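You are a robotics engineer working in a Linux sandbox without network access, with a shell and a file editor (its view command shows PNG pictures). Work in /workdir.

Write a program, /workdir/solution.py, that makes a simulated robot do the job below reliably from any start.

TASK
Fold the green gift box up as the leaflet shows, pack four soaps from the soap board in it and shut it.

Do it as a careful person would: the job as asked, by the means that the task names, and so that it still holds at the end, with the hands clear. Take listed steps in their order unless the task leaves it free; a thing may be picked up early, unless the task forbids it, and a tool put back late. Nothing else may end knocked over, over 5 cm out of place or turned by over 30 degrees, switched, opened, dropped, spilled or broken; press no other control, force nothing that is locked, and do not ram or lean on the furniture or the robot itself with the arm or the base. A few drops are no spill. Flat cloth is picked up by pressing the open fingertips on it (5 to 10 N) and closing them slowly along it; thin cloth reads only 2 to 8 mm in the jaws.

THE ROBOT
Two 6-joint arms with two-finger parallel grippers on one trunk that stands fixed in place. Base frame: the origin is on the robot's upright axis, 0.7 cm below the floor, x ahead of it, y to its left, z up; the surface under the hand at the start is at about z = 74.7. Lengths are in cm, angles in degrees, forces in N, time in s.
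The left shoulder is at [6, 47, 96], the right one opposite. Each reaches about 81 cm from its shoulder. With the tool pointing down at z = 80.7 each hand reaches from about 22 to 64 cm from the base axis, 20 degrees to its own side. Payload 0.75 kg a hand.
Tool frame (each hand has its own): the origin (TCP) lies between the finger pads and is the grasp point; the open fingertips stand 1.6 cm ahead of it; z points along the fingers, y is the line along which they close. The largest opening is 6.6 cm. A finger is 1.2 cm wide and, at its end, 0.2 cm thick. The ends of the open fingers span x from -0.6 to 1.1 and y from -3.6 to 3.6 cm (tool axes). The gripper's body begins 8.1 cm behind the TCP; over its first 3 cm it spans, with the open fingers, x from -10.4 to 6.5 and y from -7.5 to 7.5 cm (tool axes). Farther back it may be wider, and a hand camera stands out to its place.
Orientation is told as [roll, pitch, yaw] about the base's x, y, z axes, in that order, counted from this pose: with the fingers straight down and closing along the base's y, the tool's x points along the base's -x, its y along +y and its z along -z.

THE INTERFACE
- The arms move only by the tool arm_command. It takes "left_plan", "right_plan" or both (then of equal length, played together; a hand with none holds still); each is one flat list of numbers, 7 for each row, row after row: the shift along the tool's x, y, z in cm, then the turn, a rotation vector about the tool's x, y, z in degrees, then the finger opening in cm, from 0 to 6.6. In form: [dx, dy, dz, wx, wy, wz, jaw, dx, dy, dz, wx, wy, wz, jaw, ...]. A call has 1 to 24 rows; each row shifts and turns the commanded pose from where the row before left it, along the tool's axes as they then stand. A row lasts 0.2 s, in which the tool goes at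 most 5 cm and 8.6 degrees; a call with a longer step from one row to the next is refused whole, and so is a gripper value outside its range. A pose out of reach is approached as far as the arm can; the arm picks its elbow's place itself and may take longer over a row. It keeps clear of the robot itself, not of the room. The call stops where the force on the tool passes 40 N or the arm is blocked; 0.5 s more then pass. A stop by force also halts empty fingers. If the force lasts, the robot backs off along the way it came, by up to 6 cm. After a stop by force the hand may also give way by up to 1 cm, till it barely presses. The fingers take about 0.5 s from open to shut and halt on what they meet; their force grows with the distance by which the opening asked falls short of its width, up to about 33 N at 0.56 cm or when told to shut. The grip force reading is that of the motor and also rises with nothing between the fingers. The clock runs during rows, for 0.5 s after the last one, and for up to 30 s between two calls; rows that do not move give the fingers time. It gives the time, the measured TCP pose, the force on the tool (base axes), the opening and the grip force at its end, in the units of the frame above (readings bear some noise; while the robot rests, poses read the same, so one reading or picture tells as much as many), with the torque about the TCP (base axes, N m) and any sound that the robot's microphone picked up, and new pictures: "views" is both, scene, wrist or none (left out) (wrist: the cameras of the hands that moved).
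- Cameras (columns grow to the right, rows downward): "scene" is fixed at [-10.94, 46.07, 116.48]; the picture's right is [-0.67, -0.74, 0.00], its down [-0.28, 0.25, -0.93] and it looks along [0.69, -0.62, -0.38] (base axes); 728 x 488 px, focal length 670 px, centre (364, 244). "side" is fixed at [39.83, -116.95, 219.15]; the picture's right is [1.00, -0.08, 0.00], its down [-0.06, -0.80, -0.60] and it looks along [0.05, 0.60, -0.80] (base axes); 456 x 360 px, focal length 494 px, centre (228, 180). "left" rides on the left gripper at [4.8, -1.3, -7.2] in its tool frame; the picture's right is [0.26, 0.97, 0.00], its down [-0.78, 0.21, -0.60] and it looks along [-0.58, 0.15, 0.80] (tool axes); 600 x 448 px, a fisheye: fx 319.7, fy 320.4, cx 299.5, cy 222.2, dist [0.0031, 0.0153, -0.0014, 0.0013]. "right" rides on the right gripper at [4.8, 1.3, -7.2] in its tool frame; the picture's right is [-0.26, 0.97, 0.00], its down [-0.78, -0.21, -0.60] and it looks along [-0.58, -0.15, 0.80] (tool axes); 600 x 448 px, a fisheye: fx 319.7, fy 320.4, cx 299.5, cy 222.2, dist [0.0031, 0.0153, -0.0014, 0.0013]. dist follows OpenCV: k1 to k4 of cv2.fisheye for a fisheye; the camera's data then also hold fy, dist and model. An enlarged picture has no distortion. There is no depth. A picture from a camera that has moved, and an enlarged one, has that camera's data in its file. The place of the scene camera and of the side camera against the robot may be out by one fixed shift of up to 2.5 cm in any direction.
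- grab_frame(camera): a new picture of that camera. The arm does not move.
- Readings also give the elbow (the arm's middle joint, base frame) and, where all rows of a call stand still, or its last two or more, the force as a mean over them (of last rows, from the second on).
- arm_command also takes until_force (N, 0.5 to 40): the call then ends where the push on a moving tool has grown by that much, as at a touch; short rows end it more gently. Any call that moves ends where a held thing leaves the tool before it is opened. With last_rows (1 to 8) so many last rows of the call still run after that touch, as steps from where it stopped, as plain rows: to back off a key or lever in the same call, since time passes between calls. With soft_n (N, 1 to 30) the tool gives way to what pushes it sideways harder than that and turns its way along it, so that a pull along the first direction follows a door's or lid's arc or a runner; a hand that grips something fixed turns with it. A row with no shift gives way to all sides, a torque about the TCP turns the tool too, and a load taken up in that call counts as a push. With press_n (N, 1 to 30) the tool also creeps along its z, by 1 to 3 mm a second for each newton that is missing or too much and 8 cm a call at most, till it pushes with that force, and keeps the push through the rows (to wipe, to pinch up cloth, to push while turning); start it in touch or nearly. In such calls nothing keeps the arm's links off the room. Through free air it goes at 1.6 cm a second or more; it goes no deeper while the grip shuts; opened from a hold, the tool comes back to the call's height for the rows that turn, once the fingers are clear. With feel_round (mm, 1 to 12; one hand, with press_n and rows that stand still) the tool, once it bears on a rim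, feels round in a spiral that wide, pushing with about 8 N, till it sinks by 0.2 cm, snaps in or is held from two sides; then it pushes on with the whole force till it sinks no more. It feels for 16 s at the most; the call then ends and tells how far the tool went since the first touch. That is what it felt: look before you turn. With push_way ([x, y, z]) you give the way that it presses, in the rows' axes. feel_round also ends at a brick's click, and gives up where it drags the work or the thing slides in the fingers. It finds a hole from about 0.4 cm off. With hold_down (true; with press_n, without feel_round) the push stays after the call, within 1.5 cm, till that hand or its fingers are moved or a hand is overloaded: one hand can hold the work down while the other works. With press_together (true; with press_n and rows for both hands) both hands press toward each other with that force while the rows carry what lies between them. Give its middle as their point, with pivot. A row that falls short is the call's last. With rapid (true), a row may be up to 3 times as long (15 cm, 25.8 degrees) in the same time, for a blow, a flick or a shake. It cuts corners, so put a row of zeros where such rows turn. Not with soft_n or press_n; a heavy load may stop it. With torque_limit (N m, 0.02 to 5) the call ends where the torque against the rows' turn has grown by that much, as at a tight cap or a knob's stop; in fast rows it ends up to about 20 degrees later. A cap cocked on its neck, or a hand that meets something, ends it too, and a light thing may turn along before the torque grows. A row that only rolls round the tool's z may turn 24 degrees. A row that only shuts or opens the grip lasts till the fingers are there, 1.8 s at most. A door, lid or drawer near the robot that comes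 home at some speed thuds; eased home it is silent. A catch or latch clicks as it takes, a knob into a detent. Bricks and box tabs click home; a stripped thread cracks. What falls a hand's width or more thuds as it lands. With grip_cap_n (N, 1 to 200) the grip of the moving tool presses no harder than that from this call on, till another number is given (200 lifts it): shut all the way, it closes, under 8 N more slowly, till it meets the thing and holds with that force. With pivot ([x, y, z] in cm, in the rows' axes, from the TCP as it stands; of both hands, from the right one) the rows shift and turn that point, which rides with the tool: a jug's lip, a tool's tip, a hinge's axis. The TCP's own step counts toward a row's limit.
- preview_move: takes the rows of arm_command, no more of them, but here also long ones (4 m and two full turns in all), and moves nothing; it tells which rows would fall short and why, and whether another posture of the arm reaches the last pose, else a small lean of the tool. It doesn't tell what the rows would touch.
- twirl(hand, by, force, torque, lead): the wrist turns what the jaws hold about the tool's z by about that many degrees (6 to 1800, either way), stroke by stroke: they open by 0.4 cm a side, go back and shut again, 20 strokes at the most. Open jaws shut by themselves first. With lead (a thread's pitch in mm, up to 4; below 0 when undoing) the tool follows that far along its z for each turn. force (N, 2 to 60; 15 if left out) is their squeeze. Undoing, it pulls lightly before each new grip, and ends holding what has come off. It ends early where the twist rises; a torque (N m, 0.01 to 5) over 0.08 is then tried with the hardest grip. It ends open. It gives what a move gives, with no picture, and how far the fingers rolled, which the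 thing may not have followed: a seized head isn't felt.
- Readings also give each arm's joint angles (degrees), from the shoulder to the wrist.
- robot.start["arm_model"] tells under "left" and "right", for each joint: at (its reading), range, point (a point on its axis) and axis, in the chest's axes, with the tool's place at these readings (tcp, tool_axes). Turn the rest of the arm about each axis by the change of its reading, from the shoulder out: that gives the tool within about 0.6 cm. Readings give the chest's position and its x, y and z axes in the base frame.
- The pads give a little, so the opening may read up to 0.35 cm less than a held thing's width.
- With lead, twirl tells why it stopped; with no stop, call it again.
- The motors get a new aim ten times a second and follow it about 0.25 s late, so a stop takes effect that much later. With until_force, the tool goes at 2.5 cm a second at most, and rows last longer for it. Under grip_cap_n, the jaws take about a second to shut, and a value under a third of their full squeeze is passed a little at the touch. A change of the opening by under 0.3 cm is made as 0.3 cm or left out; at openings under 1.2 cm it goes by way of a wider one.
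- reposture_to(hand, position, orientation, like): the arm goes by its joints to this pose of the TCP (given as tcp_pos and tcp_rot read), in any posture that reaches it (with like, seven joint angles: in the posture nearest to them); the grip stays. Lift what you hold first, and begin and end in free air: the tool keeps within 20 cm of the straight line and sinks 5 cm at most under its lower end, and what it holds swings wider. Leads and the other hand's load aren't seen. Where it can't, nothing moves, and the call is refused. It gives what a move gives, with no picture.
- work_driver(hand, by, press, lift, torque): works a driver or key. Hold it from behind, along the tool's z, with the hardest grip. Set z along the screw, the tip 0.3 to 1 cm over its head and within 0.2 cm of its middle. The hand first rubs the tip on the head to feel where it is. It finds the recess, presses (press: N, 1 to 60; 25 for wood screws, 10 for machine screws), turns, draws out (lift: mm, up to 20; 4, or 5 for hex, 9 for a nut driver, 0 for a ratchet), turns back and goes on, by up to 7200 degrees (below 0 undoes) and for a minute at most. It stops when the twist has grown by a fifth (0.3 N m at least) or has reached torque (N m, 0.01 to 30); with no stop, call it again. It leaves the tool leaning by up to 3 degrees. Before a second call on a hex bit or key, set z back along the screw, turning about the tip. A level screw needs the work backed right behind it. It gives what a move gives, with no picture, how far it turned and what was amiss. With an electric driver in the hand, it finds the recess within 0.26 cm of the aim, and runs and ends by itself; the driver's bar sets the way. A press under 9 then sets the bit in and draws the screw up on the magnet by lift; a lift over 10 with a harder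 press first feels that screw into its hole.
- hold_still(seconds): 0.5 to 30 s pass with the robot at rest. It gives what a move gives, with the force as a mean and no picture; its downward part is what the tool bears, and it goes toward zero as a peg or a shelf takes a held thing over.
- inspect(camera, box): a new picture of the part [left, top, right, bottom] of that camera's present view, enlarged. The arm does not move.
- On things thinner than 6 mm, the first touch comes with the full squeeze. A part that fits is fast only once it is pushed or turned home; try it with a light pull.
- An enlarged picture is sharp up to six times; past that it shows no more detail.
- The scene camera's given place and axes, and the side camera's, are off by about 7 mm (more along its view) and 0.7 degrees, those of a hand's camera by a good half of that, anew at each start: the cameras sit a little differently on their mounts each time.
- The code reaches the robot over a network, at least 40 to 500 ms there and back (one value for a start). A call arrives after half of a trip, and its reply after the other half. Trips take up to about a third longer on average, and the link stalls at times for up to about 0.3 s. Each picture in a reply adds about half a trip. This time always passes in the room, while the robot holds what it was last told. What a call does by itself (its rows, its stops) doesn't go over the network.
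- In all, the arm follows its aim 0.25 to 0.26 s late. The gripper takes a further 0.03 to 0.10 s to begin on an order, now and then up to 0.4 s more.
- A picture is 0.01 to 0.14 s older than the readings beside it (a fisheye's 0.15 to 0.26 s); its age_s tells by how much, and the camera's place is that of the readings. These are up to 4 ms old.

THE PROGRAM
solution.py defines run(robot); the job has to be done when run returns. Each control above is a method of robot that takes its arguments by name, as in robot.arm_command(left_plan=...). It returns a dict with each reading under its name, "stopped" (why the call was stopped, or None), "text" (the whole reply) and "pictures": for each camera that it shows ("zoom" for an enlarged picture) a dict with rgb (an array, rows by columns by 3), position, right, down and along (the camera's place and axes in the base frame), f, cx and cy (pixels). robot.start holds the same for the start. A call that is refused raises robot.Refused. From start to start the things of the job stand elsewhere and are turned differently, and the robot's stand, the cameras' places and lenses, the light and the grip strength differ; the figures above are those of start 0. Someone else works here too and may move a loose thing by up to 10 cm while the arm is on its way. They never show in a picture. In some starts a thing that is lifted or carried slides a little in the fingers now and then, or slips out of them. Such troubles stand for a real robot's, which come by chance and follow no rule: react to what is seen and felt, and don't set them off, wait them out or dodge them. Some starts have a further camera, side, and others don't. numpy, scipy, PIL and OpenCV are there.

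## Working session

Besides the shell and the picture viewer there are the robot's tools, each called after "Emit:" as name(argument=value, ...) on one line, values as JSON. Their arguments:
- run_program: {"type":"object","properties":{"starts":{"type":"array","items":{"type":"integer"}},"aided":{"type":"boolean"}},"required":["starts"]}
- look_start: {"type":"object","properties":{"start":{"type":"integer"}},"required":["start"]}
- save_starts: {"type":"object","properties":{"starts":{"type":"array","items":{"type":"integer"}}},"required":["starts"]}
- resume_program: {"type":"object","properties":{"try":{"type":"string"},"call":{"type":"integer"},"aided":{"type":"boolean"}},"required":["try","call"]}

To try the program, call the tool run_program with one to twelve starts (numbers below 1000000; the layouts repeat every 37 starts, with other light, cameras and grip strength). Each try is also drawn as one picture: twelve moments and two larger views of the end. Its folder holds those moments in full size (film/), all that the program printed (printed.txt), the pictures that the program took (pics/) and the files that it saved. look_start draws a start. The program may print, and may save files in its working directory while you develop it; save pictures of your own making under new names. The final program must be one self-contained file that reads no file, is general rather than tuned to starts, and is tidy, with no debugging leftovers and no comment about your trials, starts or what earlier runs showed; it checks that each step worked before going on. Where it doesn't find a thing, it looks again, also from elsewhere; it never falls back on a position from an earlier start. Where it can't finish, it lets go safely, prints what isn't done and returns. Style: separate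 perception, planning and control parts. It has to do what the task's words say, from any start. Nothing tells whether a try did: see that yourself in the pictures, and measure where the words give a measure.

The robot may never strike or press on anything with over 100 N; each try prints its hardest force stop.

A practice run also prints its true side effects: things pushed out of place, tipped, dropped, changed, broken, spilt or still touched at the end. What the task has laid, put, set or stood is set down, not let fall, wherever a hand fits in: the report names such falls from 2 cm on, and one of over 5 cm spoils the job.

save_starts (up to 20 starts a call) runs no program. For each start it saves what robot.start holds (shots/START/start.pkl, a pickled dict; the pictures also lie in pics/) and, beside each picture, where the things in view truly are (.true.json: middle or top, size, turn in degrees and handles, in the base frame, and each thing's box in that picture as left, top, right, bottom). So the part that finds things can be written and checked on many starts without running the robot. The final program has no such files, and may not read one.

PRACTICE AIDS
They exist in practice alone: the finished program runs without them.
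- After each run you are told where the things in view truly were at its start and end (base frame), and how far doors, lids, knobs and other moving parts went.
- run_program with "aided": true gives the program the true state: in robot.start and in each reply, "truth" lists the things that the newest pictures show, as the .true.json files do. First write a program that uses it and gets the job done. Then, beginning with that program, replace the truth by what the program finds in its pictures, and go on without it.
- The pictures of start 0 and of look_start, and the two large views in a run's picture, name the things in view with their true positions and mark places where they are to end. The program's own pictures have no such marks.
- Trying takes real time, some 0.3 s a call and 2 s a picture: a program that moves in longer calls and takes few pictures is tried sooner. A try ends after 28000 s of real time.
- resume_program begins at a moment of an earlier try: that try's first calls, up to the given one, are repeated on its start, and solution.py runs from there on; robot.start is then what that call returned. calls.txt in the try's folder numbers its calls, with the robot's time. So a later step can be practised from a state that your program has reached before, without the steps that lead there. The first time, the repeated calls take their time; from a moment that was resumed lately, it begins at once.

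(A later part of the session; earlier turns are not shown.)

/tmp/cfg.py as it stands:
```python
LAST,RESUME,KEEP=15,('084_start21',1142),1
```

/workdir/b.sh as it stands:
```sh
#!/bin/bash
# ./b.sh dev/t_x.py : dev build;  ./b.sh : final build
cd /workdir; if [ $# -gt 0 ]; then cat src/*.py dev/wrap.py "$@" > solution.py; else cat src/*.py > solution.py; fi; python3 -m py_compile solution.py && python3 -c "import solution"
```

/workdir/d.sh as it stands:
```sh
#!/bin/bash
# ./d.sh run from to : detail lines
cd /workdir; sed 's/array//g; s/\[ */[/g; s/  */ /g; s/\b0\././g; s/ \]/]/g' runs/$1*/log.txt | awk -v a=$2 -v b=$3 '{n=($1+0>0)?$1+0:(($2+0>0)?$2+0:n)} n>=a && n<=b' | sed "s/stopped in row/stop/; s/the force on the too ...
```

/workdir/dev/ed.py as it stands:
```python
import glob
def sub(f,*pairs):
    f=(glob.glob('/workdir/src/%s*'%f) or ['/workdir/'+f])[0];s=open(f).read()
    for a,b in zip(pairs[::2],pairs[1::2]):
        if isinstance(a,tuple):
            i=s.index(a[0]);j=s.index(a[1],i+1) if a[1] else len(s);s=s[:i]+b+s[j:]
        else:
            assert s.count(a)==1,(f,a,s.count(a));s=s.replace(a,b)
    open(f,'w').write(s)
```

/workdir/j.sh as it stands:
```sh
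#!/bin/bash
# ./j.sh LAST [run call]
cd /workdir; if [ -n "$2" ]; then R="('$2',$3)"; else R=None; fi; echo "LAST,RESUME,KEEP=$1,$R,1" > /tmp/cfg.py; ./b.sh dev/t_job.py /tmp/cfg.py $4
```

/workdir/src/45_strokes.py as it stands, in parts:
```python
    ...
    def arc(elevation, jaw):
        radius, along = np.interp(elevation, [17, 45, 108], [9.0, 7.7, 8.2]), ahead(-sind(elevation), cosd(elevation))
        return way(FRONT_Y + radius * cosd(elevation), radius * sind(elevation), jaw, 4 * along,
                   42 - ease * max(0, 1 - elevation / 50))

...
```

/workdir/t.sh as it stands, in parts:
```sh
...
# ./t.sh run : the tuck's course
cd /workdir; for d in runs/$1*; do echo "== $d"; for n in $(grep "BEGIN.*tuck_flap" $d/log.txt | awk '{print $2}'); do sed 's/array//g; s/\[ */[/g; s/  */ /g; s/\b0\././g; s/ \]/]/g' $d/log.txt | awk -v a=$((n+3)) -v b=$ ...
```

```bash
cd /workdir && cat > /tmp/e.py <<'E'
import sys; sys.path.insert(0,'dev')
from ed import sub
sub('45','(52, 120)','(53, 114)','distance=0.4, force=7.0','distance=0.4, force=6.0')
E
python3 /tmp/e.py; for d in runs/081_start* runs/077_start* runs/08[23]*; do n=$(grep "BEGIN.*roll_front" $d/log.txt | head -1 | awk '{print $2}'); [ -z "$n" ] && continue; echo "== $d $(grep "BEGIN.*roll_front" $d/log.txt | head -1 | sed 's/.*{//; s/[a-z:]//g' | tr -d "'") in0=$(grep -v LOOK $d/log.txt | awk '/roll_front/{exit} {for(i=1;i<=NF;i++) if($i ~ /^in=/) x=$i} END{print x}')"; ./d.sh ${d#runs/} $((n+3)) $((n+22)) 200 | grep " l at" | sed -n 2,4p | sed 's/ gap [^ ]* [^ ]* [^ ]*//; s/ B=[^]]*]//; s/ e[-+][-+]=[0-9()]*//g; s/ s[-+]=[0-9]*//g; s/l at//' | tr '\n' ';'; echo; done
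```

```text
== runs/081_start11  -6.5,  1,  15} in0=in=28
 441  [-6.4 17.9 .8] e [. . .] F [3 -9 -5] in=34 to=4 fr=2; 442  [-6.2 17.9 2.8] e [.2 .1 .7] F [3 -8 -5] in=38 to=5 fr=6; 443  [-6.2 21. 11.5] e [.1 -.1 1.1] F [2 -8 -3] in=28 to=1 fr=0;
== runs/081_start14  -6.5,  1,  0} in0=in=24
 425  [-6.8 6.9 6.8] e [-.3 -.4 .5] F [-6 7 5] in=47 to=9 fr=88; 430  [-6.9 7. 2.4] e [-.4 .3 -.7] F [2 -2 5] in=116 to=11 fr=90; 438  [-6.6 10.3 9.4] e [-.1 . -.9] F [8 -8 -4] fr=90;
== runs/081_start17  -6.5,  1,  0} in0=in=29
 548  [-6.4 7.1 6.7] e [.1 -.2 .4] F [-4 10 5] in=52 to=9 fr=87; 553  [-6.7 7.3 2.] e [-.2 .6 -1.] F [-2 2 6] in=122 to=12 fr=88; 561  [-6.5 10.4 9.2] e [-. . -1.1] F [4 -9 -3] in=127 to=10;
== runs/081_start19  6.5,  1,  0} in0=in=28
 467  [6.4 7.1 6.8] e [-.1 -.2 .5] F [-4 10 5] in=50 to=8 fr=87; 472  [6.2 7.2 2.2] e [-.3 .5 -.9] F [-4 7 8] in=122 to=12 fr=90; 480  [6.2 10.5 9.] e [-.2 .1 -1.2] F [6 -10 -3] to=10;
== runs/081_start20  6.5,  1,  15} in0=in=29
 451  [6.3 7.2 6.6] e [-.2 -.1 .3] F [-5 9 6] in=55 to=9 fr=82; 456  [6.1 7.3 1.9] e [-.4 .6 -1.1] F [0 -1 5] in=126 to=11 fr=90; 466  [6.4 10.5 9.1] e [-.1 .2 -1.1] F [5 -7 -4] in=127 to=8 fr=89;
== runs/081_start21  -6.5,  -1,  15} in0=in=30
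 539  [-6.5 6.9 6.4] e [-.1 -.4 .2] F [-7 4 4] in=50 to=8 fr=89; 544  [-6.7 6.8 2.6] e [-.2 .1 -.4] F [3 0 7] in=112 to=12 fr=90; 552  [-6.7 10.4 9.9] e [-.2 .1 -.4] F [8 -2 -3] in=120;
== runs/081_start22  -6.5,  1,  0} in0=in=30
 480  [-6.5 7.2 6.7] e [-. -.1 .5] F [-3 9 5] in=53 to=9 fr=84; 485  [-6.8 7.3 2.4] e [-.3 .6 -.6] F [-1 2 7] in=120 to=12 fr=87; 493  [-6.5 10.6 9.6] e [-.2 .2 -.7] F [3 -8 -3] ;
== runs/081_start23  -6.5,  1,  0} in0=in=25
 552  [-6.6 6.9 6.9] e [-.1 -.4 .6] F [-5 9 5] in=43 to=8 fr=88; 557  [-6.8 7.2 2.6] e [-.3 .5 -.5] F [1 -1 7] in=115 to=13 fr=90; 566  [-6.5 10.3 9.4] e [. .2 -.8] F [5 -10 -3] in=127 to=11;
== runs/081_start24  6.5,  1,  15} in0=in=24
 533  [6.3 6.9 7.5] e [-.2 -.4 1.2] F [-6 12 9] in=55 to=10 fr=73; 538  [6.1 7.3 2.1] e [-.4 .6 -1.3] F [-6 8 7] in=119 to=12 fr=90; 539  [6.1 7.1 1.9] e [-.4 .4 -1.1] F [-5 7 6] in=121;
== runs/081_start26  -6.5,  1,  15} in0=in=29
 501  [-6.4 6.8 7.7] e [.1 -.5 1.4] F [-3 12 8] in=49 to=8 fr=80; 506  [-6.7 6.8 6.4] e [. . .] F [2 -5 1] in=56 to=9 fr=87; 507  [-6.6 6.7 8.4] e [.1 -.1 .2] F [4 -10 -4] in=32 to=1 fr=45;
== runs/077_start10  -6.5,  1,  0} in0=in=28
 490  [-6.4 7.1 6.5] e [.1 -.2 .3] F [-4 11 4] in=47 to=8 fr=90; 495  [-6.6 7.1 2.5] e [-.1 .4 -.5] F [-1 2 9] in=114 to=12; 504  [-6.6 10.5 8.8] e [-. .1 -1.4] F [5 -9 -4] in=126 to=11;
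== runs/077_start13  -6.5,  1,  0} in0=in=28
 507  [-6.6 7.2 6.7] e [-.1 -.1 .4] F [-4 9 4] in=48 to=8 fr=88; 512  [-6.9 7.1 2.5] e [-.4 .4 -.5] F [-3 6 9] in=115 to=12 fr=90; 520  [-6.7 10.5 9.1] e [-.2 .1 -1.1] F [4 -9 -4] to=12;
== runs/077_start16  -6.5,  1,  15} in0=in=29
 544  [-6.8 6.9 6.6] e [-.3 -.4 .4] F [-5 7 4] in=49 to=8 fr=90; 549  [-7.1 7.1 2.3] e [-.6 .4 -.7] F [-4 2 7] in=120 to=12; 558  [-6.8 10.4 9.6] e [-.2 -. -.6] F [8 -6 -3] in=126 to=11;
== runs/077_start18  6.5,  1,  30} in0=in=30
 564  [6.3 7.2 6.6] e [-.2 -.2 .4] F [-4 10 4] in=64 to=10 fr=77; 569  [5.9 7.2 2.] e [-.6 .4 -1.] F [0 0 4] in=121 to=11 fr=89; 577  [6.2 10.3 9.1] e [-.3 .1 -1.1] F [6 -10 -4] to=9;
== runs/077_start2  -6.5,  1,  15} in0=in=25
 495  [-6.7 6.8 6.6] e [-.2 -.6 .3] F [-8 6 4] in=50 to=8 fr=90; 500  [-7. 7. 2.2] e [-.5 .2 -.8] F [-6 4 7] in=117 to=12; 509  [-6.7 10.3 9.4] e [-.2 -.1 -.8] F [10 -7 -2] in=125 to=11;
== runs/077_start3  6.5,  1,  0} in0=in=29
 456  [6.2 7.1 6.3] e [-.3 -.2 .1] F [-8 7 2] in=49 to=9 fr=91; 461  [6.3 6.7 3.4] e [-.2 . .3] F [1 0 10] in=98 to=12; 469  [6.4 10.5 9.2] e [-. .1 -1.1] F [11 -7 -3] in=117;
== runs/077_start8  6.5,  1,  15} in0=in=29
 526  [6.5 7.1 6.7] e [-. -.2 .5] F [-5 10 5] in=62 to=12 fr=74; 531  [6. 7.2 2.2] e [-.4 .4 -.9] F [2 -3 5] in=119 to=11 fr=90; 541  [6.3 10.3 9.1] e [-.2 .1 -1.1] F [7 -9 -3] ;
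== runs/077_start9  -6.5,  1,  0} in0=in=28
 453  [-6.7 7. 6.8] e [-.2 -.3 .6] F [-4 8 5] in=50 to=10 fr=87; 458  [-6.6 6.7 3.8] e [-.1 . .8] F [1 0 13] in=95 to=11 fr=91; 467  [-6.7 10.4 9.7] e [-.2 .1 -.6] F [3 -8 -4] in=120;
== runs/082_start26  -6.5,  1,  15} in0=in=32
 557  [-6.5 7.3 6.4] e [-. -.1 .1] F [-5 13 3] in=47 to=7 fr=90; 565  [-6.8 7.5 1.9] e [-.3 .7 -1.1] F [-3 7 6] in=126 to=12; 573  [-6.6 10.5 9.2] e [-.1 .1 -1.1] F [5 -11 -3] to=9;
== runs/083_start20  6.5,  1,  15} in0=in=29
 452  [6.6 6.7 7.9] e [.1 -.6 1.6] F [-6 10 13] in=48 to=7 fr=82; 457  [6.5 6.2 8.2] e [. . .] F [2 1 3] in=39 fr=91; 458  [6.5 6.5 9.] e [-. .2 -1.1] F [-1 1 -4] in=34 to=2 fr=83;
```

```bash
cd /workdir && cat > /tmp/e.py <<'E'
import sys; sys.path.insert(0,'dev')
from ed import sub
sub('45','rising = [arc(*step) for step in zip(np.linspace(8, 108, 12), np.clip(np.arange(12) - 4, 0, 4.6))]',
'rising = [arc(elevation, np.interp(elevation, [44, 85], [0, 6])) for elevation in np.linspace(8, 104, 12)] + [arc(108, 4.6)]')
E
python3 /tmp/e.py; ./j.sh 15
```

```text
(no output)
```

Emit:
run_program(starts=[15,25,27,28,29,30,31,32,33,34,35,36], aided=true)

```text
start 15: the program ran to its end; ended at 2557 s after 1359 calls; force stops 0; side effects: none; picture: runs/087_start15/film.png
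truly, at the start (base frame, cm): green gift box middle [56.1, -18.6, 74.1], turned -108.0 degrees; soap middle [41.9, 16.9, 75.7], turned 130.0 degrees; green gift box inside top [56.3, -18.7, 74.2], turned -108.0 degrees; soap middle [35.9, 12.2, 75.7], turned 134.0 degrees; soap middle [46.9, 22.7, 75.7], turned 135.0 degrees; soap middle [30.9, 6.4, 75.7], turned 131.0 degrees; soap board middle [38.9, 14.5, 74.3], turned 133.0 degrees; green gift box inner wall middle [39.9, -13.5, 74.1], turned to -0.0 degrees (shut 90.0, open 0.0); green gift box wall top middle [42.7, -14.4, 74.1], turned to -0.0 degrees (shut 90.0, open 0.0); green gift box front wall middle [45.7, -15.3, 74.1], turned to -0.0 degrees (shut 90.0, open 0.0); green gift box right front ear middle [42.1, -27.2, 74.1], turned to -0.0 degrees (shut 90.0, open 0.0); green gift box left front ear middle [49.6, -3.6, 74.1], turned to -0.0 degrees (shut 90.0, open 0.0); orange towel middle [59.3, 43.0, 76.6], its own corners [[70.5, 36.8, 74.1], [55.3, 40.9, 74.3], [60.0, 48.7, 77.7], [66.9, 39.2, 78.2]], 17% lying open; green gift box right side middle [52.3, -30.5, 74.1], turned to 0.0 degrees (shut 90.0, open 0.0); green gift box left side middle [59.9, -6.8, 74.1], turned to 0.0 degrees (shut 90.0, open 0.0)
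truly, at the end (base frame, cm): green gift box middle [45.2, -14.4, 74.1], turned -162.0 degrees; green gift box right back ear middle [41.2, -24.0, 76.8], turned to 89.5 degrees (shut 90.0, open 0.0); green gift box right lid wing middle [36.8, -17.5, 77.4], turned to 96.7 degrees (shut 90.0, open 0.0); green gift box right side middle [36.0, -17.4, 76.8], turned to 89.7 degrees (shut 90.0, open 0.0); green gift box back wall middle [47.7, -22.3, 76.8], turned to 87.7 degrees (shut 90.0, open 0.0); orange towel middle [59.3, 43.0, 76.6], its own corners [[70.5, 36.8, 74.1], [55.3, 40.9, 74.3], [60.0, 48.7, 77.7], [66.9, 39.2, 78.2]], 17% lying open; green gift box lid middle [45.4, -15.1, 79.5], turned to 92.7 degrees (shut 90.0, open 0.0)
truly, parts that move: green gift box inner wall turns from 90 (shut) to 0 (open) degrees: -0 at the start, -0 to 130.2 on the way, 96.6 at the end; green gift box wall top turns from 90 (shut) to 0 (open) degrees: -0 at the start, -0.1 to 85.8 on the way, 82.6 at the end; green gift box front wall turns from 90 (shut) to 0 (open) degrees: -0 at the start, -1.6 to 90.5 on the way, 89.5 at the end; green gift box right front ear turns from 90 (shut) to 0 (open) degrees: -0 at the start, -30.7 to 142.3 on the way, 89.6 at the end; green gift box left front ear turns from 90 (shut) to 0 (open) degrees: -0 at the start, -27.8 to 150.5 on the way, 89.6 at the end; green gift box right side turns from 90 (shut) to 0 (open) degrees: 0 at the start, 0 to 149.1 on the way, 89.7 at the end; green gift box left side turns from 90 (shut) to 0 (open) degrees: 0 at the start, 0 to 148.2 on the way, 89.7 at the end; green gift box right back ear turns from 90 (shut) to 0 (open) degrees: 0 at the start, -31.1 to 147.2 on the way, 89.5 at the end

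start 25: the program ran to its end; ended at 377 s after 167 calls; force stops 0; side effects: none; picture: runs/087_start25/film.png
truly, at the start (base frame, cm): green gift box middle [31.2, -29.9, 73.2], turned 177.0 degrees; soap middle [41.7, 8.7, 74.9], turned 178.0 degrees; green gift box inside top [31.2, -30.0, 73.4], turned 177.0 degrees; soap middle [41.9, -6.5, 75.0], turned 179.0 degrees; soap middle [40.7, 16.3, 74.9], turned -177.0 degrees; soap middle [41.0, 1.1, 74.9], turned -178.0 degrees; green gift box left side middle [43.6, -30.5, 73.2], turned to 0.0 degrees (shut 90.0, open 0.0); green gift box left front ear middle [44.1, -19.7, 73.2], turned to -0.0 degrees (shut 90.0, open 0.0); green gift box front wall middle [31.7, -19.0, 73.2], turned to 0.0 degrees (shut 90.0, open 0.0); green gift box wall top middle [31.8, -15.9, 73.2], turned to -0.0 degrees (shut 90.0, open 0.0); green gift box left back ear middle [43.1, -41.2, 73.2], turned to 0.0 degrees (shut 90.0, open 0.0); gift box leaflet middle [57.8, -41.6, 86.4], turned -101.0 degrees; green gift box inner wall middle [32.0, -12.8, 73.2], turned to -0.0 degrees (shut 90.0, open 0.0); green gift box back wall middle [30.7, -40.8, 73.2], turned to 0.0 degrees (shut 90.0, open 0.0); green gift box right side middle [18.8, -29.3, 73.2], turned to -0.0 degrees (shut 90.0, open 0.0); green gift box right front ear middle [19.3, -18.6, 73.2], turned to -0.0 degrees (shut 90.0, open 0.0)
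truly, at the end (base frame, cm): green gift box middle [29.2, -29.2, 73.2], turned 174.0 degrees; soap middle [41.4, 8.9, 74.9], turned 177.0 degrees; green gift box inside top [29.2, -29.4, 73.4], turned 174.0 degrees; soap middle [41.3, -6.3, 75.0], turned 178.0 degrees; soap middle [40.7, 16.5, 74.9], turned -178.0 degrees; soap middle [40.6, 1.3, 75.0], turned -179.0 degrees; green gift box left back ear middle [38.9, -40.8, 76.0], turned to -26.6 degrees (shut 90.0, open 0.0); green gift box lid middle [26.9, -50.4, 73.2], turned to -0.0 degrees (shut 90.0, open 0.0); green gift box back wall middle [28.0, -40.1, 73.2], turned to 0.0 degrees (shut 90.0, open 0.0); green gift box left lid wing middle [38.2, -52.0, 73.2], turned to 0.0 degrees (shut 90.0, open 0.0); green gift box left side middle [38.7, -30.2, 76.0], turned to 91.4 degrees (shut 90.0, open 0.0); green gift box lid flap middle [25.9, -60.3, 73.2], turned to 0.0 degrees (shut 90.0, open 0.0); green gift box right lid wing middle [15.6, -49.6, 73.2], turned to 0.0 degrees (shut 90.0, open 0.0); gift box leaflet middle [57.8, -41.6, 86.4], turned -101.0 degrees; green gift box right back ear middle [15.7, -38.6, 73.2], turned to 0.1 degrees (shut 90.0, open 0.0); green gift box right side middle [16.8, -27.9, 73.2], turned to 0.0 degrees (shut 90.0, open 0.0)
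truly, parts that move: green gift box left side turns from 90 (shut) to 0 (open) degrees: 0 at the start, 0 to 155.4 on the way, 91.4 at the end; green gift box left front ear turns from 90 (shut) to 0 (open) degrees: -0 at the start, -52.8 to -0 on the way, -26.5 at the end; green gift box front wall turns from 90 (shut) to 0 (open) degrees: 0 at the start, 0 to 0.1 on the way, 0 at the end; green gift box wall top turns from 90 (shut) to 0 (open) degrees: -0 at the start, -0.1 to -0 on the way, -0 at the end; green gift box left back ear turns from 90 (shut) to 0 (open) degrees: 0 at the start, -53.1 to 0 on the way, -26.6 at the end; green gift box inner wall turns from 90 (shut) to 0 (open) degrees: -0 at the start, -0.1 to -0 on the way, -0 at the end; green gift box back wall turns from 90 (shut) to 0 (open) degrees: 0 at the start, 0 to 0.1 on the way, 0 at the end; green gift box right side turns from 90 (shut) to 0 (open) degrees: -0 at the start, -0 to -0 on the way, 0 at the end

start 27: the program ran to its end; ended at 2356 s after 1170 calls; force stops 0; side effects: none; picture: runs/087_start27/film.png
truly, at the start (base frame, cm): green gift box middle [41.7, -25.2, 74.1], turned -175.0 degrees; soap middle [41.7, 3.5, 75.8], turned -161.0 degrees; green gift box inside top [41.7, -25.4, 74.3], turned -175.0 degrees; soap middle [32.7, 24.4, 75.8], turned -157.0 degrees; soap middle [38.2, 10.3, 75.8], turned -158.0 degrees; soap middle [36.2, 17.7, 75.8], turned -162.0 degrees; green gift box front wall middle [40.6, -14.3, 74.1], turned to -0.0 degrees (shut 90.0, open 0.0); green gift box wall top middle [40.4, -11.3, 74.1], turned to -0.0 degrees (shut 90.0, open 0.0); green gift box right front ear middle [28.3, -15.7, 74.1], turned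 to -0.0 degrees (shut 90.0, open 0.0); green gift box right side middle [29.3, -26.4, 74.1], turned to 0.0 degrees (shut 90.0, open 0.0); green gift box inner wall middle [40.1, -8.2, 74.1], turned to -0.0 degrees (shut 90.0, open 0.0); green gift box left front ear middle [53.0, -13.3, 74.1], turned to -0.0 degrees (shut 90.0, open 0.0); green gift box left side middle [54.1, -24.0, 74.1], turned to 0.0 degrees (shut 90.0, open 0.0); green gift box back wall middle [42.7, -36.1, 74.1], turned to -0.0 degrees (shut 90.0, open 0.0); green gift box right back ear middle [30.4, -37.1, 74.1], turned to 0.0 degrees (shut 90.0, open 0.0); soap board middle [37.2, 14.0, 74.4], turned -159.0 degrees
truly, at the end (base frame, cm): green gift box middle [35.4, -13.9, 74.1], turned -180.0 degrees; soap middle [39.5, -17.6, 75.3], turned 179.0 degrees; green gift box inside top [35.4, -14.1, 74.3], turned -180.0 degrees; soap middle [31.7, -17.3, 75.3], turned -179.0 degrees; soap middle [38.9, -11.4, 75.3], turned -180.0 degrees; soap middle [31.2, -11.5, 75.3], turned -179.0 degrees; green gift box lid flap middle [35.5, -30.2, 94.2], turned to 50.7 degrees (shut 90.0, open 0.0); green gift box right lid wing middle [26.6, -27.0, 86.1], turned to 98.0 degrees (shut 90.0, open 0.0); green gift box lid middle [35.5, -28.8, 85.0], turned to 27.2 degrees (shut 90.0, open 0.0); green gift box left lid wing middle [44.5, -26.9, 86.1], turned to 95.6 degrees (shut 90.0, open 0.0); green gift box back wall middle [35.5, -24.1, 76.0], turned to 42.6 degrees (shut 90.0, open 0.0); green gift box right back ear middle [28.7, -21.9, 76.9], turned to 87.7 degrees (shut 90.0, open 0.0); green gift box left back ear middle [42.2, -21.8, 76.9], turned to 87.5 degrees (shut 90.0, open 0.0);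 green gift box right side middle [25.7, -14.0, 76.9], turned to 89.1 degrees (shut 90.0, open 0.0)
truly, parts that move: green gift box front wall turns from 90 (shut) to 0 (open) degrees: -0 at the start, -1.3 to 90.4 on the way, 89.5 at the end; green gift box wall top turns from 90 (shut) to 0 (open) degrees: -0 at the start, -0.1 to 89 on the way, 86 at the end; green gift box right front ear turns from 90 (shut) to 0 (open) degrees: -0 at the start, -41.1 to 146.9 on the way, 89.6 at the end; green gift box right side turns from 90 (shut) to 0 (open) degrees: 0 at the start, 0 to 151.9 on the way, 89.1 at the end; green gift box inner wall turns from 90 (shut) to 0 (open) degrees: -0 at the start, -0 to 126.3 on the way, 93.2 at the end; green gift box left front ear turns from 90 (shut) to 0 (open) degrees: -0 at the start, -24.1 to 138.7 on the way, 89.6 at the end; green gift box left side turns from 90 (shut) to 0 (open) degrees: 0 at the start, 0 to 146.7 on the way, 89.5 at the end; green gift box back wall turns from 90 (shut) to 0 (open) degrees: -0 at the start, -1.7 to 87.9 on the way, 42.6 at the end

start 28: the program ran to its end; ended at 2849 s after 1582 calls; force stops 0; side effects: none; picture: runs/087_start28/film.png
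truly, at the start (base frame, cm): green gift box middle [33.6, -17.0, 74.9], turned 172.0 degrees; soap middle [47.5, 8.7, 76.6], turned -52.0 degrees; green gift box inside top [33.6, -17.2, 75.1], turned 172.0 degrees; soap middle [65.5, 22.8, 76.6], turned -56.0 degrees; soap middle [59.8, 17.6, 76.6], turned -53.0 degrees; soap middle [53.2, 13.8, 76.6], turned -57.0 degrees; green gift box left side middle [45.9, -18.8, 74.9], turned to 0.0 degrees (shut 90.0, open 0.0); green gift box back wall middle [32.1, -27.8, 74.9], turned to -0.0 degrees (shut 90.0, open 0.0); green gift box left back ear middle [44.4, -29.4, 74.9], turned to 0.0 degrees (shut 90.0, open 0.0); green gift box front wall middle [35.1, -6.2, 74.9], turned to -0.0 degrees (shut 90.0, open 0.0); green gift box left front ear middle [47.4, -8.1, 74.9], turned to -0.0 degrees (shut 90.0, open 0.0); green gift box wall top middle [35.6, -3.1, 74.9], turned to -0.0 degrees (shut 90.0, open 0.0); green gift box right side middle [21.3, -15.3, 74.9], turned to 0.0 degrees (shut 90.0, open 0.0); green gift box right back ear middle [19.8, -25.9, 74.9], turned to 0.0 degrees (shut 90.0, open 0.0); green gift box inner wall middle [36.0, -0.1, 74.9], turned to 0.0 degrees (shut 90.0, open 0.0); green gift box lid middle [30.6, -38.1, 74.9], turned to 0.0 degrees (shut 90.0, open 0.0)
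truly, at the end (base frame, cm): green gift box middle [35.7, -17.2, 74.9], turned 161.0 degrees; green gift box inside top [35.7, -17.3, 75.1], turned 161.0 degrees; green gift box back wall middle [33.1, -25.0, 77.7], turned to 87.8 degrees (shut 90.0, open 0.0); gift box leaflet middle [57.7, -42.0, 88.0], turned -120.0 degrees; green gift box lid middle [35.5, -17.8, 80.2], turned to 93.7 degrees (shut 90.0, open 0.0); green gift box left lid wing middle [44.0, -20.4, 78.1], turned to 97.6 degrees (shut 90.0, open 0.0); green gift box left side middle [44.9, -20.3, 77.7], turned to 89.6 degrees (shut 90.0, open 0.0); green gift box right lid wing middle [27.1, -14.7, 78.1], turned to 97.1 degrees (shut 90.0, open 0.0); green gift box right side middle [26.5, -14.1, 77.7], turned to 89.6 degrees (shut 90.0, open 0.0)
truly, parts that move: green gift box left side turns from 90 (shut) to 0 (open) degrees: 0 at the start, 0 to 146 on the way, 89.6 at the end; green gift box back wall turns from 90 (shut) to 0 (open) degrees: -0 at the start, -4.4 to 90.5 on the way, 87.8 at the end; green gift box left back ear turns from 90 (shut) to 0 (open) degrees: 0 at the start, -22.3 to 146.7 on the way, 91.2 at the end; green gift box front wall turns from 90 (shut) to 0 (open) degrees: -0 at the start, -1.6 to 90.5 on the way, 89.6 at the end; green gift box left front ear turns from 90 (shut) to 0 (open) degrees: -0 at the start, -22 to 143.1 on the way, 89.6 at the end; green gift box wall top turns from 90 (shut) to 0 (open) degrees: -0 at the start, -0.2 to 80.4 on the way, 78.1 at the end; green gift box right side turns from 90 (shut) to 0 (open) degrees: 0 at the start, 0 to 139.2 on the way, 89.6 at the end; green gift box right back ear turns from 90 (shut) to 0 (open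) degrees: 0 at the start, -6.8 to 138.3 on the way, 89.5 at the end

start 29: the program ran to its end; ended at 2583 s after 1274 calls; force stops 1, the hardest at 46 N; side effects: none; picture: runs/087_start29/film.png
truly, at the start (base frame, cm): green gift box middle [39.2, -27.7, 75.0], turned 150.0 degrees; soap middle [51.6, 6.0, 76.7], turned -140.0 degrees; green gift box inside top [39.1, -27.9, 75.2], turned 150.0 degrees; soap middle [42.0, 17.8, 76.7], turned -139.0 degrees; soap middle [57.0, 0.7, 76.7], turned -143.0 degrees; soap middle [47.4, 12.4, 76.7], turned -144.0 degrees; soap board middle [49.5, 9.2, 75.3], turned -141.0 degrees; green gift box right front ear middle [33.9, -12.2, 75.0], turned to -0.0 degrees (shut 90.0, open 0.0); green gift box right side middle [28.4, -21.5, 75.0], turned to -0.0 degrees (shut 90.0, open 0.0); green gift box front wall middle [44.7, -18.3, 75.0], turned to -0.0 degrees (shut 90.0, open 0.0); green gift box inner wall middle [47.8, -13.0, 75.0], turned to -0.0 degrees (shut 90.0, open 0.0); green gift box wall top middle [46.2, -15.6, 75.0], turned to -0.0 degrees (shut 90.0, open 0.0); green gift box right back ear middle [23.0, -30.8, 75.0], turned to 0.0 degrees (shut 90.0, open 0.0); green gift box back wall middle [33.6, -37.2, 75.0], turned to -0.0 degrees (shut 90.0, open 0.0); green gift box left front ear middle [55.3, -24.7, 75.0], turned to -0.0 degrees (shut 90.0, open 0.0); green gift box left side middle [49.9, -34.0, 75.0], turned to -0.0 degrees (shut 90.0, open 0.0)
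truly, at the end (base frame, cm): green gift box inside top [35.8, -15.7, 75.2], turned 169.0 degrees; green gift box back wall middle [34.3, -23.6, 77.8], turned to 87.8 degrees (shut 90.0, open 0.0); green gift box lid middle [35.7, -16.2, 80.3], turned to 93.8 degrees (shut 90.0, open 0.0); green gift box right lid wing middle [26.9, -14.3, 78.2], turned to 96.8 degrees (shut 90.0, open 0.0); green gift box right side middle [26.3, -13.7, 77.8], turned to 89.6 degrees (shut 90.0, open 0.0); green gift box left side middle [45.3, -17.3, 77.8], turned to 89.6 degrees (shut 90.0, open 0.0)
truly, parts that move: green gift box right front ear turns from 90 (shut) to 0 (open) degrees: -0 at the start, -2.9 to 145.6 on the way, 89.6 at the end; green gift box right side turns from 90 (shut) to 0 (open) degrees: -0 at the start, -0 to 125.6 on the way, 89.6 at the end; green gift box front wall turns from 90 (shut) to 0 (open) degrees: -0 at the start, -1.9 to 92.5 on the way, 89.6 at the end; green gift box inner wall turns from 90 (shut) to 0 (open) degrees: -0 at the start, -0 to 121.8 on the way, 98.6 at the end; green gift box wall top turns from 90 (shut) to 0 (open) degrees: -0 at the start, -0.2 to 80.6 on the way, 80.5 at the end; green gift box right back ear turns from 90 (shut) to 0 (open) degrees: 0 at the start, -1.5 to 149.5 on the way, 89.5 at the end; green gift box back wall turns from 90 (shut) to 0 (open) degrees: -0 at the start, -1.9 to 90.5 on the way, 87.8 at the end; green gift box left front ear turns from 90 (shut) to 0 (open) degrees: -0 at the start, -12.9 to 140.4 on the way, 89.8 at the end

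start 30: the program ran to its end; ended at 2423 s after 1262 calls; force stops 1, the hardest at 40 N; side effects: none; picture: runs/087_start30/film.png
truly, at the start (base frame, cm): green gift box middle [31.1, -28.3, 73.6], turned -168.0 degrees; soap middle [29.7, 16.2, 75.2], turned 66.0 degrees; green gift box inside top [31.1, -28.4, 73.7], turned -168.0 degrees; soap middle [51.1, 8.2, 75.2], turned 70.0 degrees; soap middle [37.0, 14.0, 75.2], turned 69.0 degrees; soap middle [43.7, 10.4, 75.2], turned 65.0 degrees; soap board middle [40.4, 12.2, 73.8], turned 68.0 degrees; green gift box inner wall middle [27.5, -11.6, 73.6], turned to -0.0 degrees (shut 90.0, open 0.0); green gift box wall top middle [28.2, -14.6, 73.6], turned to -0.0 degrees (shut 90.0, open 0.0); green gift box front wall middle [28.8, -17.6, 73.6], turned to -0.0 degrees (shut 90.0, open 0.0); green gift box left front ear middle [41.0, -15.2, 73.6], turned to -0.0 degrees (shut 90.0, open 0.0); green gift box left side middle [43.2, -25.7, 73.6], turned to 0.0 degrees (shut 90.0, open 0.0); green gift box right front ear middle [16.7, -20.3, 73.6], turned to -0.0 degrees (shut 90.0, open 0.0); green gift box right side middle [18.9, -30.9, 73.6], turned to -0.0 degrees (shut 90.0, open 0.0); green gift box back wall middle [33.3, -39.0, 73.6], turned to -0.0 degrees (shut 90.0, open 0.0); green gift box left back ear middle [45.4, -36.2, 73.6], turned to 0.0 degrees (shut 90.0, open 0.0)
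truly, at the end (base frame, cm): green gift box middle [34.9, -15.7, 73.6], turned 176.0 degrees; green gift box inside top [34.8, -15.9, 73.7], turned 176.0 degrees; green gift box back wall middle [34.3, -24.0, 76.4], turned to 87.7 degrees (shut 90.0, open 0.0); green gift box lid middle [34.8, -16.4, 79.0], turned to 92.7 degrees (shut 90.0, open 0.0); green gift box right lid wing middle [25.6, -15.4, 76.9], turned to 89.5 degrees (shut 90.0, open 0.0); green gift box right side middle [25.2, -15.0, 76.4], turned to 89.5 degrees (shut 90.0, open 0.0); green gift box left side middle [44.5, -16.4, 76.4], turned to 89.6 degrees (shut 90.0, open 0.0)
truly, parts that move: green gift box inner wall turns from 90 (shut) to 0 (open) degrees: -0 at the start, -0 to 129 on the way, 101 at the end; green gift box wall top turns from 90 (shut) to 0 (open) degrees: -0 at the start, -0.3 to 82.4 on the way, 78.1 at the end; green gift box front wall turns from 90 (shut) to 0 (open) degrees: -0 at the start, -1.2 to 90.5 on the way, 89.6 at the end; green gift box left front ear turns from 90 (shut) to 0 (open) degrees: -0 at the start, -11.6 to 138.2 on the way, 89.6 at the end; green gift box left side turns from 90 (shut) to 0 (open) degrees: 0 at the start, 0 to 141.7 on the way, 89.6 at the end; green gift box right front ear turns from 90 (shut) to 0 (open) degrees: -0 at the start, -25.9 to 143.3 on the way, 89.6 at the end; green gift box right side turns from 90 (shut) to 0 (open) degrees: -0 at the start, -0 to 147.3 on the way, 89.5 at the end; green gift box back wall turns from 90 (shut) to 0 (open) degrees: -0 at the start, -2.1 to 90.5 on the way, 87.7 at the end

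start 31: the program ran to its end; ended at 2140 s after 1130 calls; force stops 1, the hardest at 40 N; side effects: none; picture: runs/087_start31/film.png
truly, at the start (base frame, cm): green gift box middle [48.5, -24.6, 73.2], turned -178.0 degrees; soap middle [38.4, 5.9, 74.8], turned -57.0 degrees; green gift box inside top [48.5, -24.8, 73.3], turned -178.0 degrees; soap middle [44.5, 10.5, 74.8], turned -62.0 degrees; soap middle [51.4, 13.8, 74.8], turned -58.0 degrees; soap middle [57.5, 18.5, 74.8], turned -61.0 degrees; green gift box right side middle [36.0, -25.0, 73.2], turned to 0.0 degrees (shut 90.0, open 0.0); green gift box right front ear middle [35.7, -14.3, 73.2], turned to -0.0 degrees (shut 90.0, open 0.0); green gift box front wall middle [48.1, -13.7, 73.2], turned to -0.0 degrees (shut 90.0, open 0.0); green gift box wall top middle [48.0, -10.6, 73.2], turned to -0.0 degrees (shut 90.0, open 0.0); green gift box right back ear middle [36.4, -35.8, 73.2], turned to 0.0 degrees (shut 90.0, open 0.0); green gift box inner wall middle [47.9, -7.6, 73.2], turned to 0.0 degrees (shut 90.0, open 0.0); green gift box back wall middle [48.8, -35.6, 73.2], turned to -0.0 degrees (shut 90.0, open 0.0); green gift box left side middle [60.9, -24.3, 73.2], turned to 0.0 degrees (shut 90.0, open 0.0); green gift box left front ear middle [60.5, -13.5, 73.2], turned to -0.0 degrees (shut 90.0, open 0.0); green gift box right lid wing middle [37.8, -46.6, 73.2], turned to 0.0 degrees (shut 90.0, open 0.0)
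truly, at the end (base frame, cm): green gift box inside top [35.5, -18.4, 73.3], turned 173.0 degrees; green gift box back wall middle [34.5, -26.4, 75.9], turned to 87.8 degrees (shut 90.0, open 0.0); green gift box lid middle [35.4, -18.9, 78.5], turned to 93.1 degrees (shut 90.0, open 0.0); green gift box right lid wing middle [26.6, -17.5, 76.4], turned to 97.0 degrees (shut 90.0, open 0.0); green gift box right side middle [25.9, -17.0, 75.9], turned to 89.5 degrees (shut 90.0, open 0.0); green gift box left side middle [45.1, -19.5, 75.9], turned to 89.5 degrees (shut 90.0, open 0.0)
truly, parts that move: green gift box right side turns from 90 (shut) to 0 (open) degrees: 0 at the start, 0 to 146.7 on the way, 89.5 at the end; green gift box right front ear turns from 90 (shut) to 0 (open) degrees: -0 at the start, -24.6 to 150.2 on the way, 89.6 at the end; green gift box front wall turns from 90 (shut) to 0 (open) degrees: -0 at the start, -0.7 to 90.5 on the way, 89.5 at the end; green gift box wall top turns from 90 (shut) to 0 (open) degrees: -0 at the start, -0.1 to 82.1 on the way, 81.8 at the end; green gift box right back ear turns from 90 (shut) to 0 (open) degrees: 0 at the start, -24.7 to 152.2 on the way, 89.5 at the end; green gift box inner wall turns from 90 (shut) to 0 (open) degrees: 0 at the start, 0 to 127.8 on the way, 97.4 at the end; green gift box back wall turns from 90 (shut) to 0 (open) degrees: -0 at the start, -2.2 to 90.5 on the way, 87.8 at the end; green gift box left side turns from 90 (shut) to 0 (open) degrees: 0 at the start, 0 to 148.3 on the way, 89.5 at the end

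start 32: the program ran to its end; ended at 3043 s after 1306 calls; force stops 1, the hardest at 40 N; side effects: none; picture: runs/087_start32/film.png
truly, at the start (base frame, cm): green gift box middle [32.8, -36.0, 73.5], turned 179.0 degrees; soap middle [53.3, -2.2, 75.2], turned -115.0 degrees; green gift box inside top [32.8, -36.2, 73.7], turned 179.0 degrees; soap middle [39.3, 3.8, 75.2], turned -116.0 degrees; soap middle [32.0, 6.1, 75.2], turned -111.0 degrees; soap middle [46.0, 0.1, 75.2], turned -112.0 degrees; green gift box back wall middle [32.5, -46.9, 73.5], turned to -0.0 degrees (shut 90.0, open 0.0); green gift box left side middle [45.2, -36.3, 73.5], turned to 0.0 degrees (shut 90.0, open 0.0); green gift box left back ear middle [44.9, -47.1, 73.5], turned to 0.0 degrees (shut 90.0, open 0.0); green gift box front wall middle [33.1, -25.1, 73.5], turned to -0.0 degrees (shut 90.0, open 0.0); green gift box lid middle [32.2, -57.3, 73.5], turned to 0.0 degrees (shut 90.0, open 0.0); green gift box right side middle [20.4, -35.7, 73.5], turned to -0.0 degrees (shut 90.0, open 0.0); green gift box right back ear middle [20.1, -46.4, 73.5], turned to 0.0 degrees (shut 90.0, open 0.0); green gift box left front ear middle [45.4, -25.6, 73.5], turned to -0.0 degrees (shut 90.0, open 0.0); green gift box left lid wing middle [43.5, -58.0, 73.5], turned to 0.0 degrees (shut 90.0, open 0.0); soap board middle [42.6, 1.9, 73.8], turned -113.0 degrees
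truly, at the end (base frame, cm): green gift box inside top [33.6, -20.6, 73.7], turned 171.0 degrees; green gift box back wall middle [32.4, -28.6, 76.3], turned to 87.9 degrees (shut 90.0, open 0.0); green gift box lid middle [33.5, -21.1, 78.7], turned to 94.4 degrees (shut 90.0, open 0.0); green gift box right lid wing middle [24.8, -19.5, 76.6], turned to 97.8 degrees (shut 90.0, open 0.0); green gift box left side middle [43.2, -21.9, 76.3], turned to 89.7 degrees (shut 90.0, open 0.0); green gift box right side middle [24.1, -18.9, 76.3], turned to 89.7 degrees (shut 90.0, open 0.0); green gift box wall top middle [34.8, -12.7, 79.1], turned to 77.1 degrees (shut 90.0, open 0.0); green gift box lid flap middle [34.7, -13.5, 76.1], turned to 85.4 degrees (shut 90.0, open 0.0); green gift box inner wall middle [34.8, -13.0, 76.5], turned to 101.9 degrees (shut 90.0, open 0.0)
truly, parts that move: green gift box back wall turns from 90 (shut) to 0 (open) degrees: -0 at the start, -2.4 to 90.5 on the way, 87.9 at the end; green gift box left side turns from 90 (shut) to 0 (open) degrees: 0 at the start, 0 to 146.3 on the way, 89.7 at the end; green gift box left back ear turns from 90 (shut) to 0 (open) degrees: 0 at the start, -23.1 to 146.5 on the way, 89.8 at the end; green gift box front wall turns from 90 (shut) to 0 (open) degrees: -0 at the start, -1.6 to 90.5 on the way, 89.6 at the end; green gift box lid turns from 90 (shut) to 0 (open) degrees: 0 at the start, -1 to 94.4 on the way, 94.4 at the end; green gift box right side turns from 90 (shut) to 0 (open) degrees: -0 at the start, -0 to 140.6 on the way, 89.7 at the end; green gift box right back ear turns from 90 (shut) to 0 (open) degrees: 0 at the start, -9.6 to 147.8 on the way, 89.9 at the end;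 green gift box left front ear turns from 90 (shut) to 0 (open) degrees: -0 at the start, -22.9 to 144.6 on the way, 89.6 at the end

start 33: the program ran to its end; ended at 2377 s after 1167 calls; force stops 0; side effects: none; picture: runs/087_start33/film.png
truly, at the start (base frame, cm): green gift box middle [40.0, -16.3, 73.4], turned 160.0 degrees; soap middle [47.9, 24.9, 75.0], turned -70.0 degrees; green gift box inside top [40.0, -16.5, 73.5], turned 160.0 degrees; soap middle [33.8, 19.2, 75.0], turned -71.0 degrees; soap middle [27.1, 15.6, 75.0], turned -66.0 degrees; soap middle [41.2, 21.3, 75.0], turned -67.0 degrees; green gift box right front ear middle [32.0, -2.0, 73.4], turned to -0.0 degrees (shut 90.0, open 0.0); green gift box right side middle [28.3, -12.1, 73.4], turned to 0.0 degrees (shut 90.0, open 0.0); green gift box front wall middle [43.7, -6.0, 73.4], turned to -0.0 degrees (shut 90.0, open 0.0); green gift box wall top middle [44.7, -3.1, 73.4], turned to -0.0 degrees (shut 90.0, open 0.0); green gift box inner wall middle [45.8, -0.3, 73.4], turned to -0.0 degrees (shut 90.0, open 0.0); green gift box right back ear middle [24.7, -22.3, 73.4], turned to 0.0 degrees (shut 90.0, open 0.0); soap board middle [37.5, 20.3, 73.6], turned -68.0 degrees; green gift box back wall middle [36.3, -26.6, 73.4], turned to -0.0 degrees (shut 90.0, open 0.0); green gift box left front ear middle [55.3, -10.4, 73.4], turned to -0.0 degrees (shut 90.0, open 0.0); green gift box left side middle [51.7, -20.5, 73.4], turned to 0.0 degrees (shut 90.0, open 0.0)
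truly, at the end (base frame, cm): green gift box middle [36.8, -14.2, 73.4], turned 160.0 degrees; green gift box inside top [36.8, -14.4, 73.5], turned 160.0 degrees; green gift box back wall middle [34.0, -22.0, 76.1], turned to 87.8 degrees (shut 90.0, open 0.0); green gift box lid middle [36.6, -14.9, 78.7], turned to 93.4 degrees (shut 90.0, open 0.0); soap board middle [37.5, 20.3, 73.6], turned -68.0 degrees; green gift box left side middle [45.9, -17.5, 76.1], turned to 89.6 degrees (shut 90.0, open 0.0)
truly, parts that move: green gift box right front ear turns from 90 (shut) to 0 (open) degrees: -0 at the start, -42.5 to 143.2 on the way, 89.6 at the end; green gift box right side turns from 90 (shut) to 0 (open) degrees: 0 at the start, 0 to 152.3 on the way, 89.6 at the end; green gift box front wall turns from 90 (shut) to 0 (open) degrees: -0 at the start, -0.7 to 90.5 on the way, 89.6 at the end; green gift box wall top turns from 90 (shut) to 0 (open) degrees: -0 at the start, -0.2 to 80.5 on the way, 80.2 at the end; green gift box inner wall turns from 90 (shut) to 0 (open) degrees: -0 at the start, -0 to 122.9 on the way, 98.9 at the end; green gift box right back ear turns from 90 (shut) to 0 (open) degrees: 0 at the start, -42.8 to 144.3 on the way, 89.4 at the end; green gift box back wall turns from 90 (shut) to 0 (open) degrees: -0 at the start, -1.8 to 90.5 on the way, 87.8 at the end; green gift box left front ear turns from 90 (shut) to 0 (open) degrees: -0 at the start, -28.7 to 137.5 on the way, 89.6 at the end

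start 34: the program ran to its end; ended at 2864 s after 1274 calls; force stops 0; side effects: none; picture: runs/087_start34/film.png
truly, at the start (base frame, cm): green gift box middle [38.1, -23.9, 73.7], turned 173.0 degrees; soap middle [36.1, 12.5, 75.4], turned 153.0 degrees; green gift box inside top [38.1, -24.1, 73.9], turned 173.0 degrees; soap middle [43.2, 26.0, 75.4], turned 154.0 degrees; soap middle [40.4, 18.9, 75.4], turned 149.0 degrees; soap middle [33.3, 5.4, 75.4], turned 150.0 degrees; soap board middle [38.2, 15.7, 74.0], turned 152.0 degrees; green gift box left side middle [50.5, -25.3, 73.7], turned to 0.0 degrees (shut 90.0, open 0.0); green gift box left back ear middle [49.2, -36.0, 73.7], turned to 0.0 degrees (shut 90.0, open 0.0); green gift box back wall middle [36.9, -34.8, 73.7], turned to -0.0 degrees (shut 90.0, open 0.0); green gift box left front ear middle [51.7, -14.7, 73.7], turned to -0.0 degrees (shut 90.0, open 0.0); green gift box front wall middle [39.4, -13.1, 73.7], turned to -0.0 degrees (shut 90.0, open 0.0); green gift box wall top middle [39.7, -10.0, 73.7], turned to -0.0 degrees (shut 90.0, open 0.0); gift box leaflet middle [72.1, -26.8, 86.8], turned -79.0 degrees; green gift box right side middle [25.8, -22.5, 73.7], turned to 0.0 degrees (shut 90.0, open 0.0); green gift box inner wall middle [40.1, -7.0, 73.7], turned to -0.0 degrees (shut 90.0, open 0.0)
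truly, at the end (base frame, cm): green gift box middle [35.4, -21.1, 73.7], turned 178.0 degrees; green gift box inside top [35.4, -21.2, 73.9], turned 178.0 degrees; green gift box back wall middle [35.1, -29.3, 76.5], turned to 87.8 degrees (shut 90.0, open 0.0); green gift box lid middle [35.3, -21.8, 79.0], turned to 93.9 degrees (shut 90.0, open 0.0); green gift box right lid wing middle [26.4, -21.2, 76.9], turned to 97.0 degrees (shut 90.0, open 0.0); green gift box right side middle [25.7, -20.8, 76.5], turned to 89.6 degrees (shut 90.0, open 0.0); green gift box left side middle [45.0, -21.3, 76.5], turned to 89.6 degrees (shut 90.0, open 0.0); green gift box wall top middle [35.6, -13.2, 79.3], turned to 79.2 degrees (shut 90.0, open 0.0); green gift box lid flap middle [35.5, -14.0, 76.4], turned to 86.0 degrees (shut 90.0, open 0.0); green gift box inner wall middle [35.6, -13.6, 76.6], turned to 99.9 degrees (shut 90.0, open 0.0); green gift box right front ear middle [28.8, -13.0, 76.5], turned to 89.6 degrees (shut 90.0, open 0.0); soap board middle [38.2, 16.0, 74.0], turned 152.0 degrees
truly, parts that move: green gift box left side turns from 90 (shut) to 0 (open) degrees: 0 at the start, 0 to 150.1 on the way, 89.6 at the end; green gift box left back ear turns from 90 (shut) to 0 (open) degrees: 0 at the start, -34.4 to 146.1 on the way, 89.5 at the end; green gift box back wall turns from 90 (shut) to 0 (open) degrees: -0 at the start, -2 to 90.5 on the way, 87.8 at the end; green gift box left front ear turns from 90 (shut) to 0 (open) degrees: -0 at the start, -34 to 135.8 on the way, 89.6 at the end; green gift box front wall turns from 90 (shut) to 0 (open) degrees: -0 at the start, -1.2 to 90.5 on the way, 89.6 at the end; green gift box wall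 top turns from 90 (shut) to 0 (open) degrees: -0 at the start, -0.3 to 80.5 on the way, 79.2 at the end; green gift box right side turns from 90 (shut) to 0 (open) degrees: 0 at the start, 0 to 156.5 on the way, 89.6 at the end; green gift box inner wall turns from 90 (shut) to 0 (open) degrees: -0 at the start, -0 to 128.8 on the way, 99.9 at the end

start 35: the program ran to its end; ended at 2117 s after 1047 calls; force stops 0; side effects: none; picture: runs/087_start35/film.png
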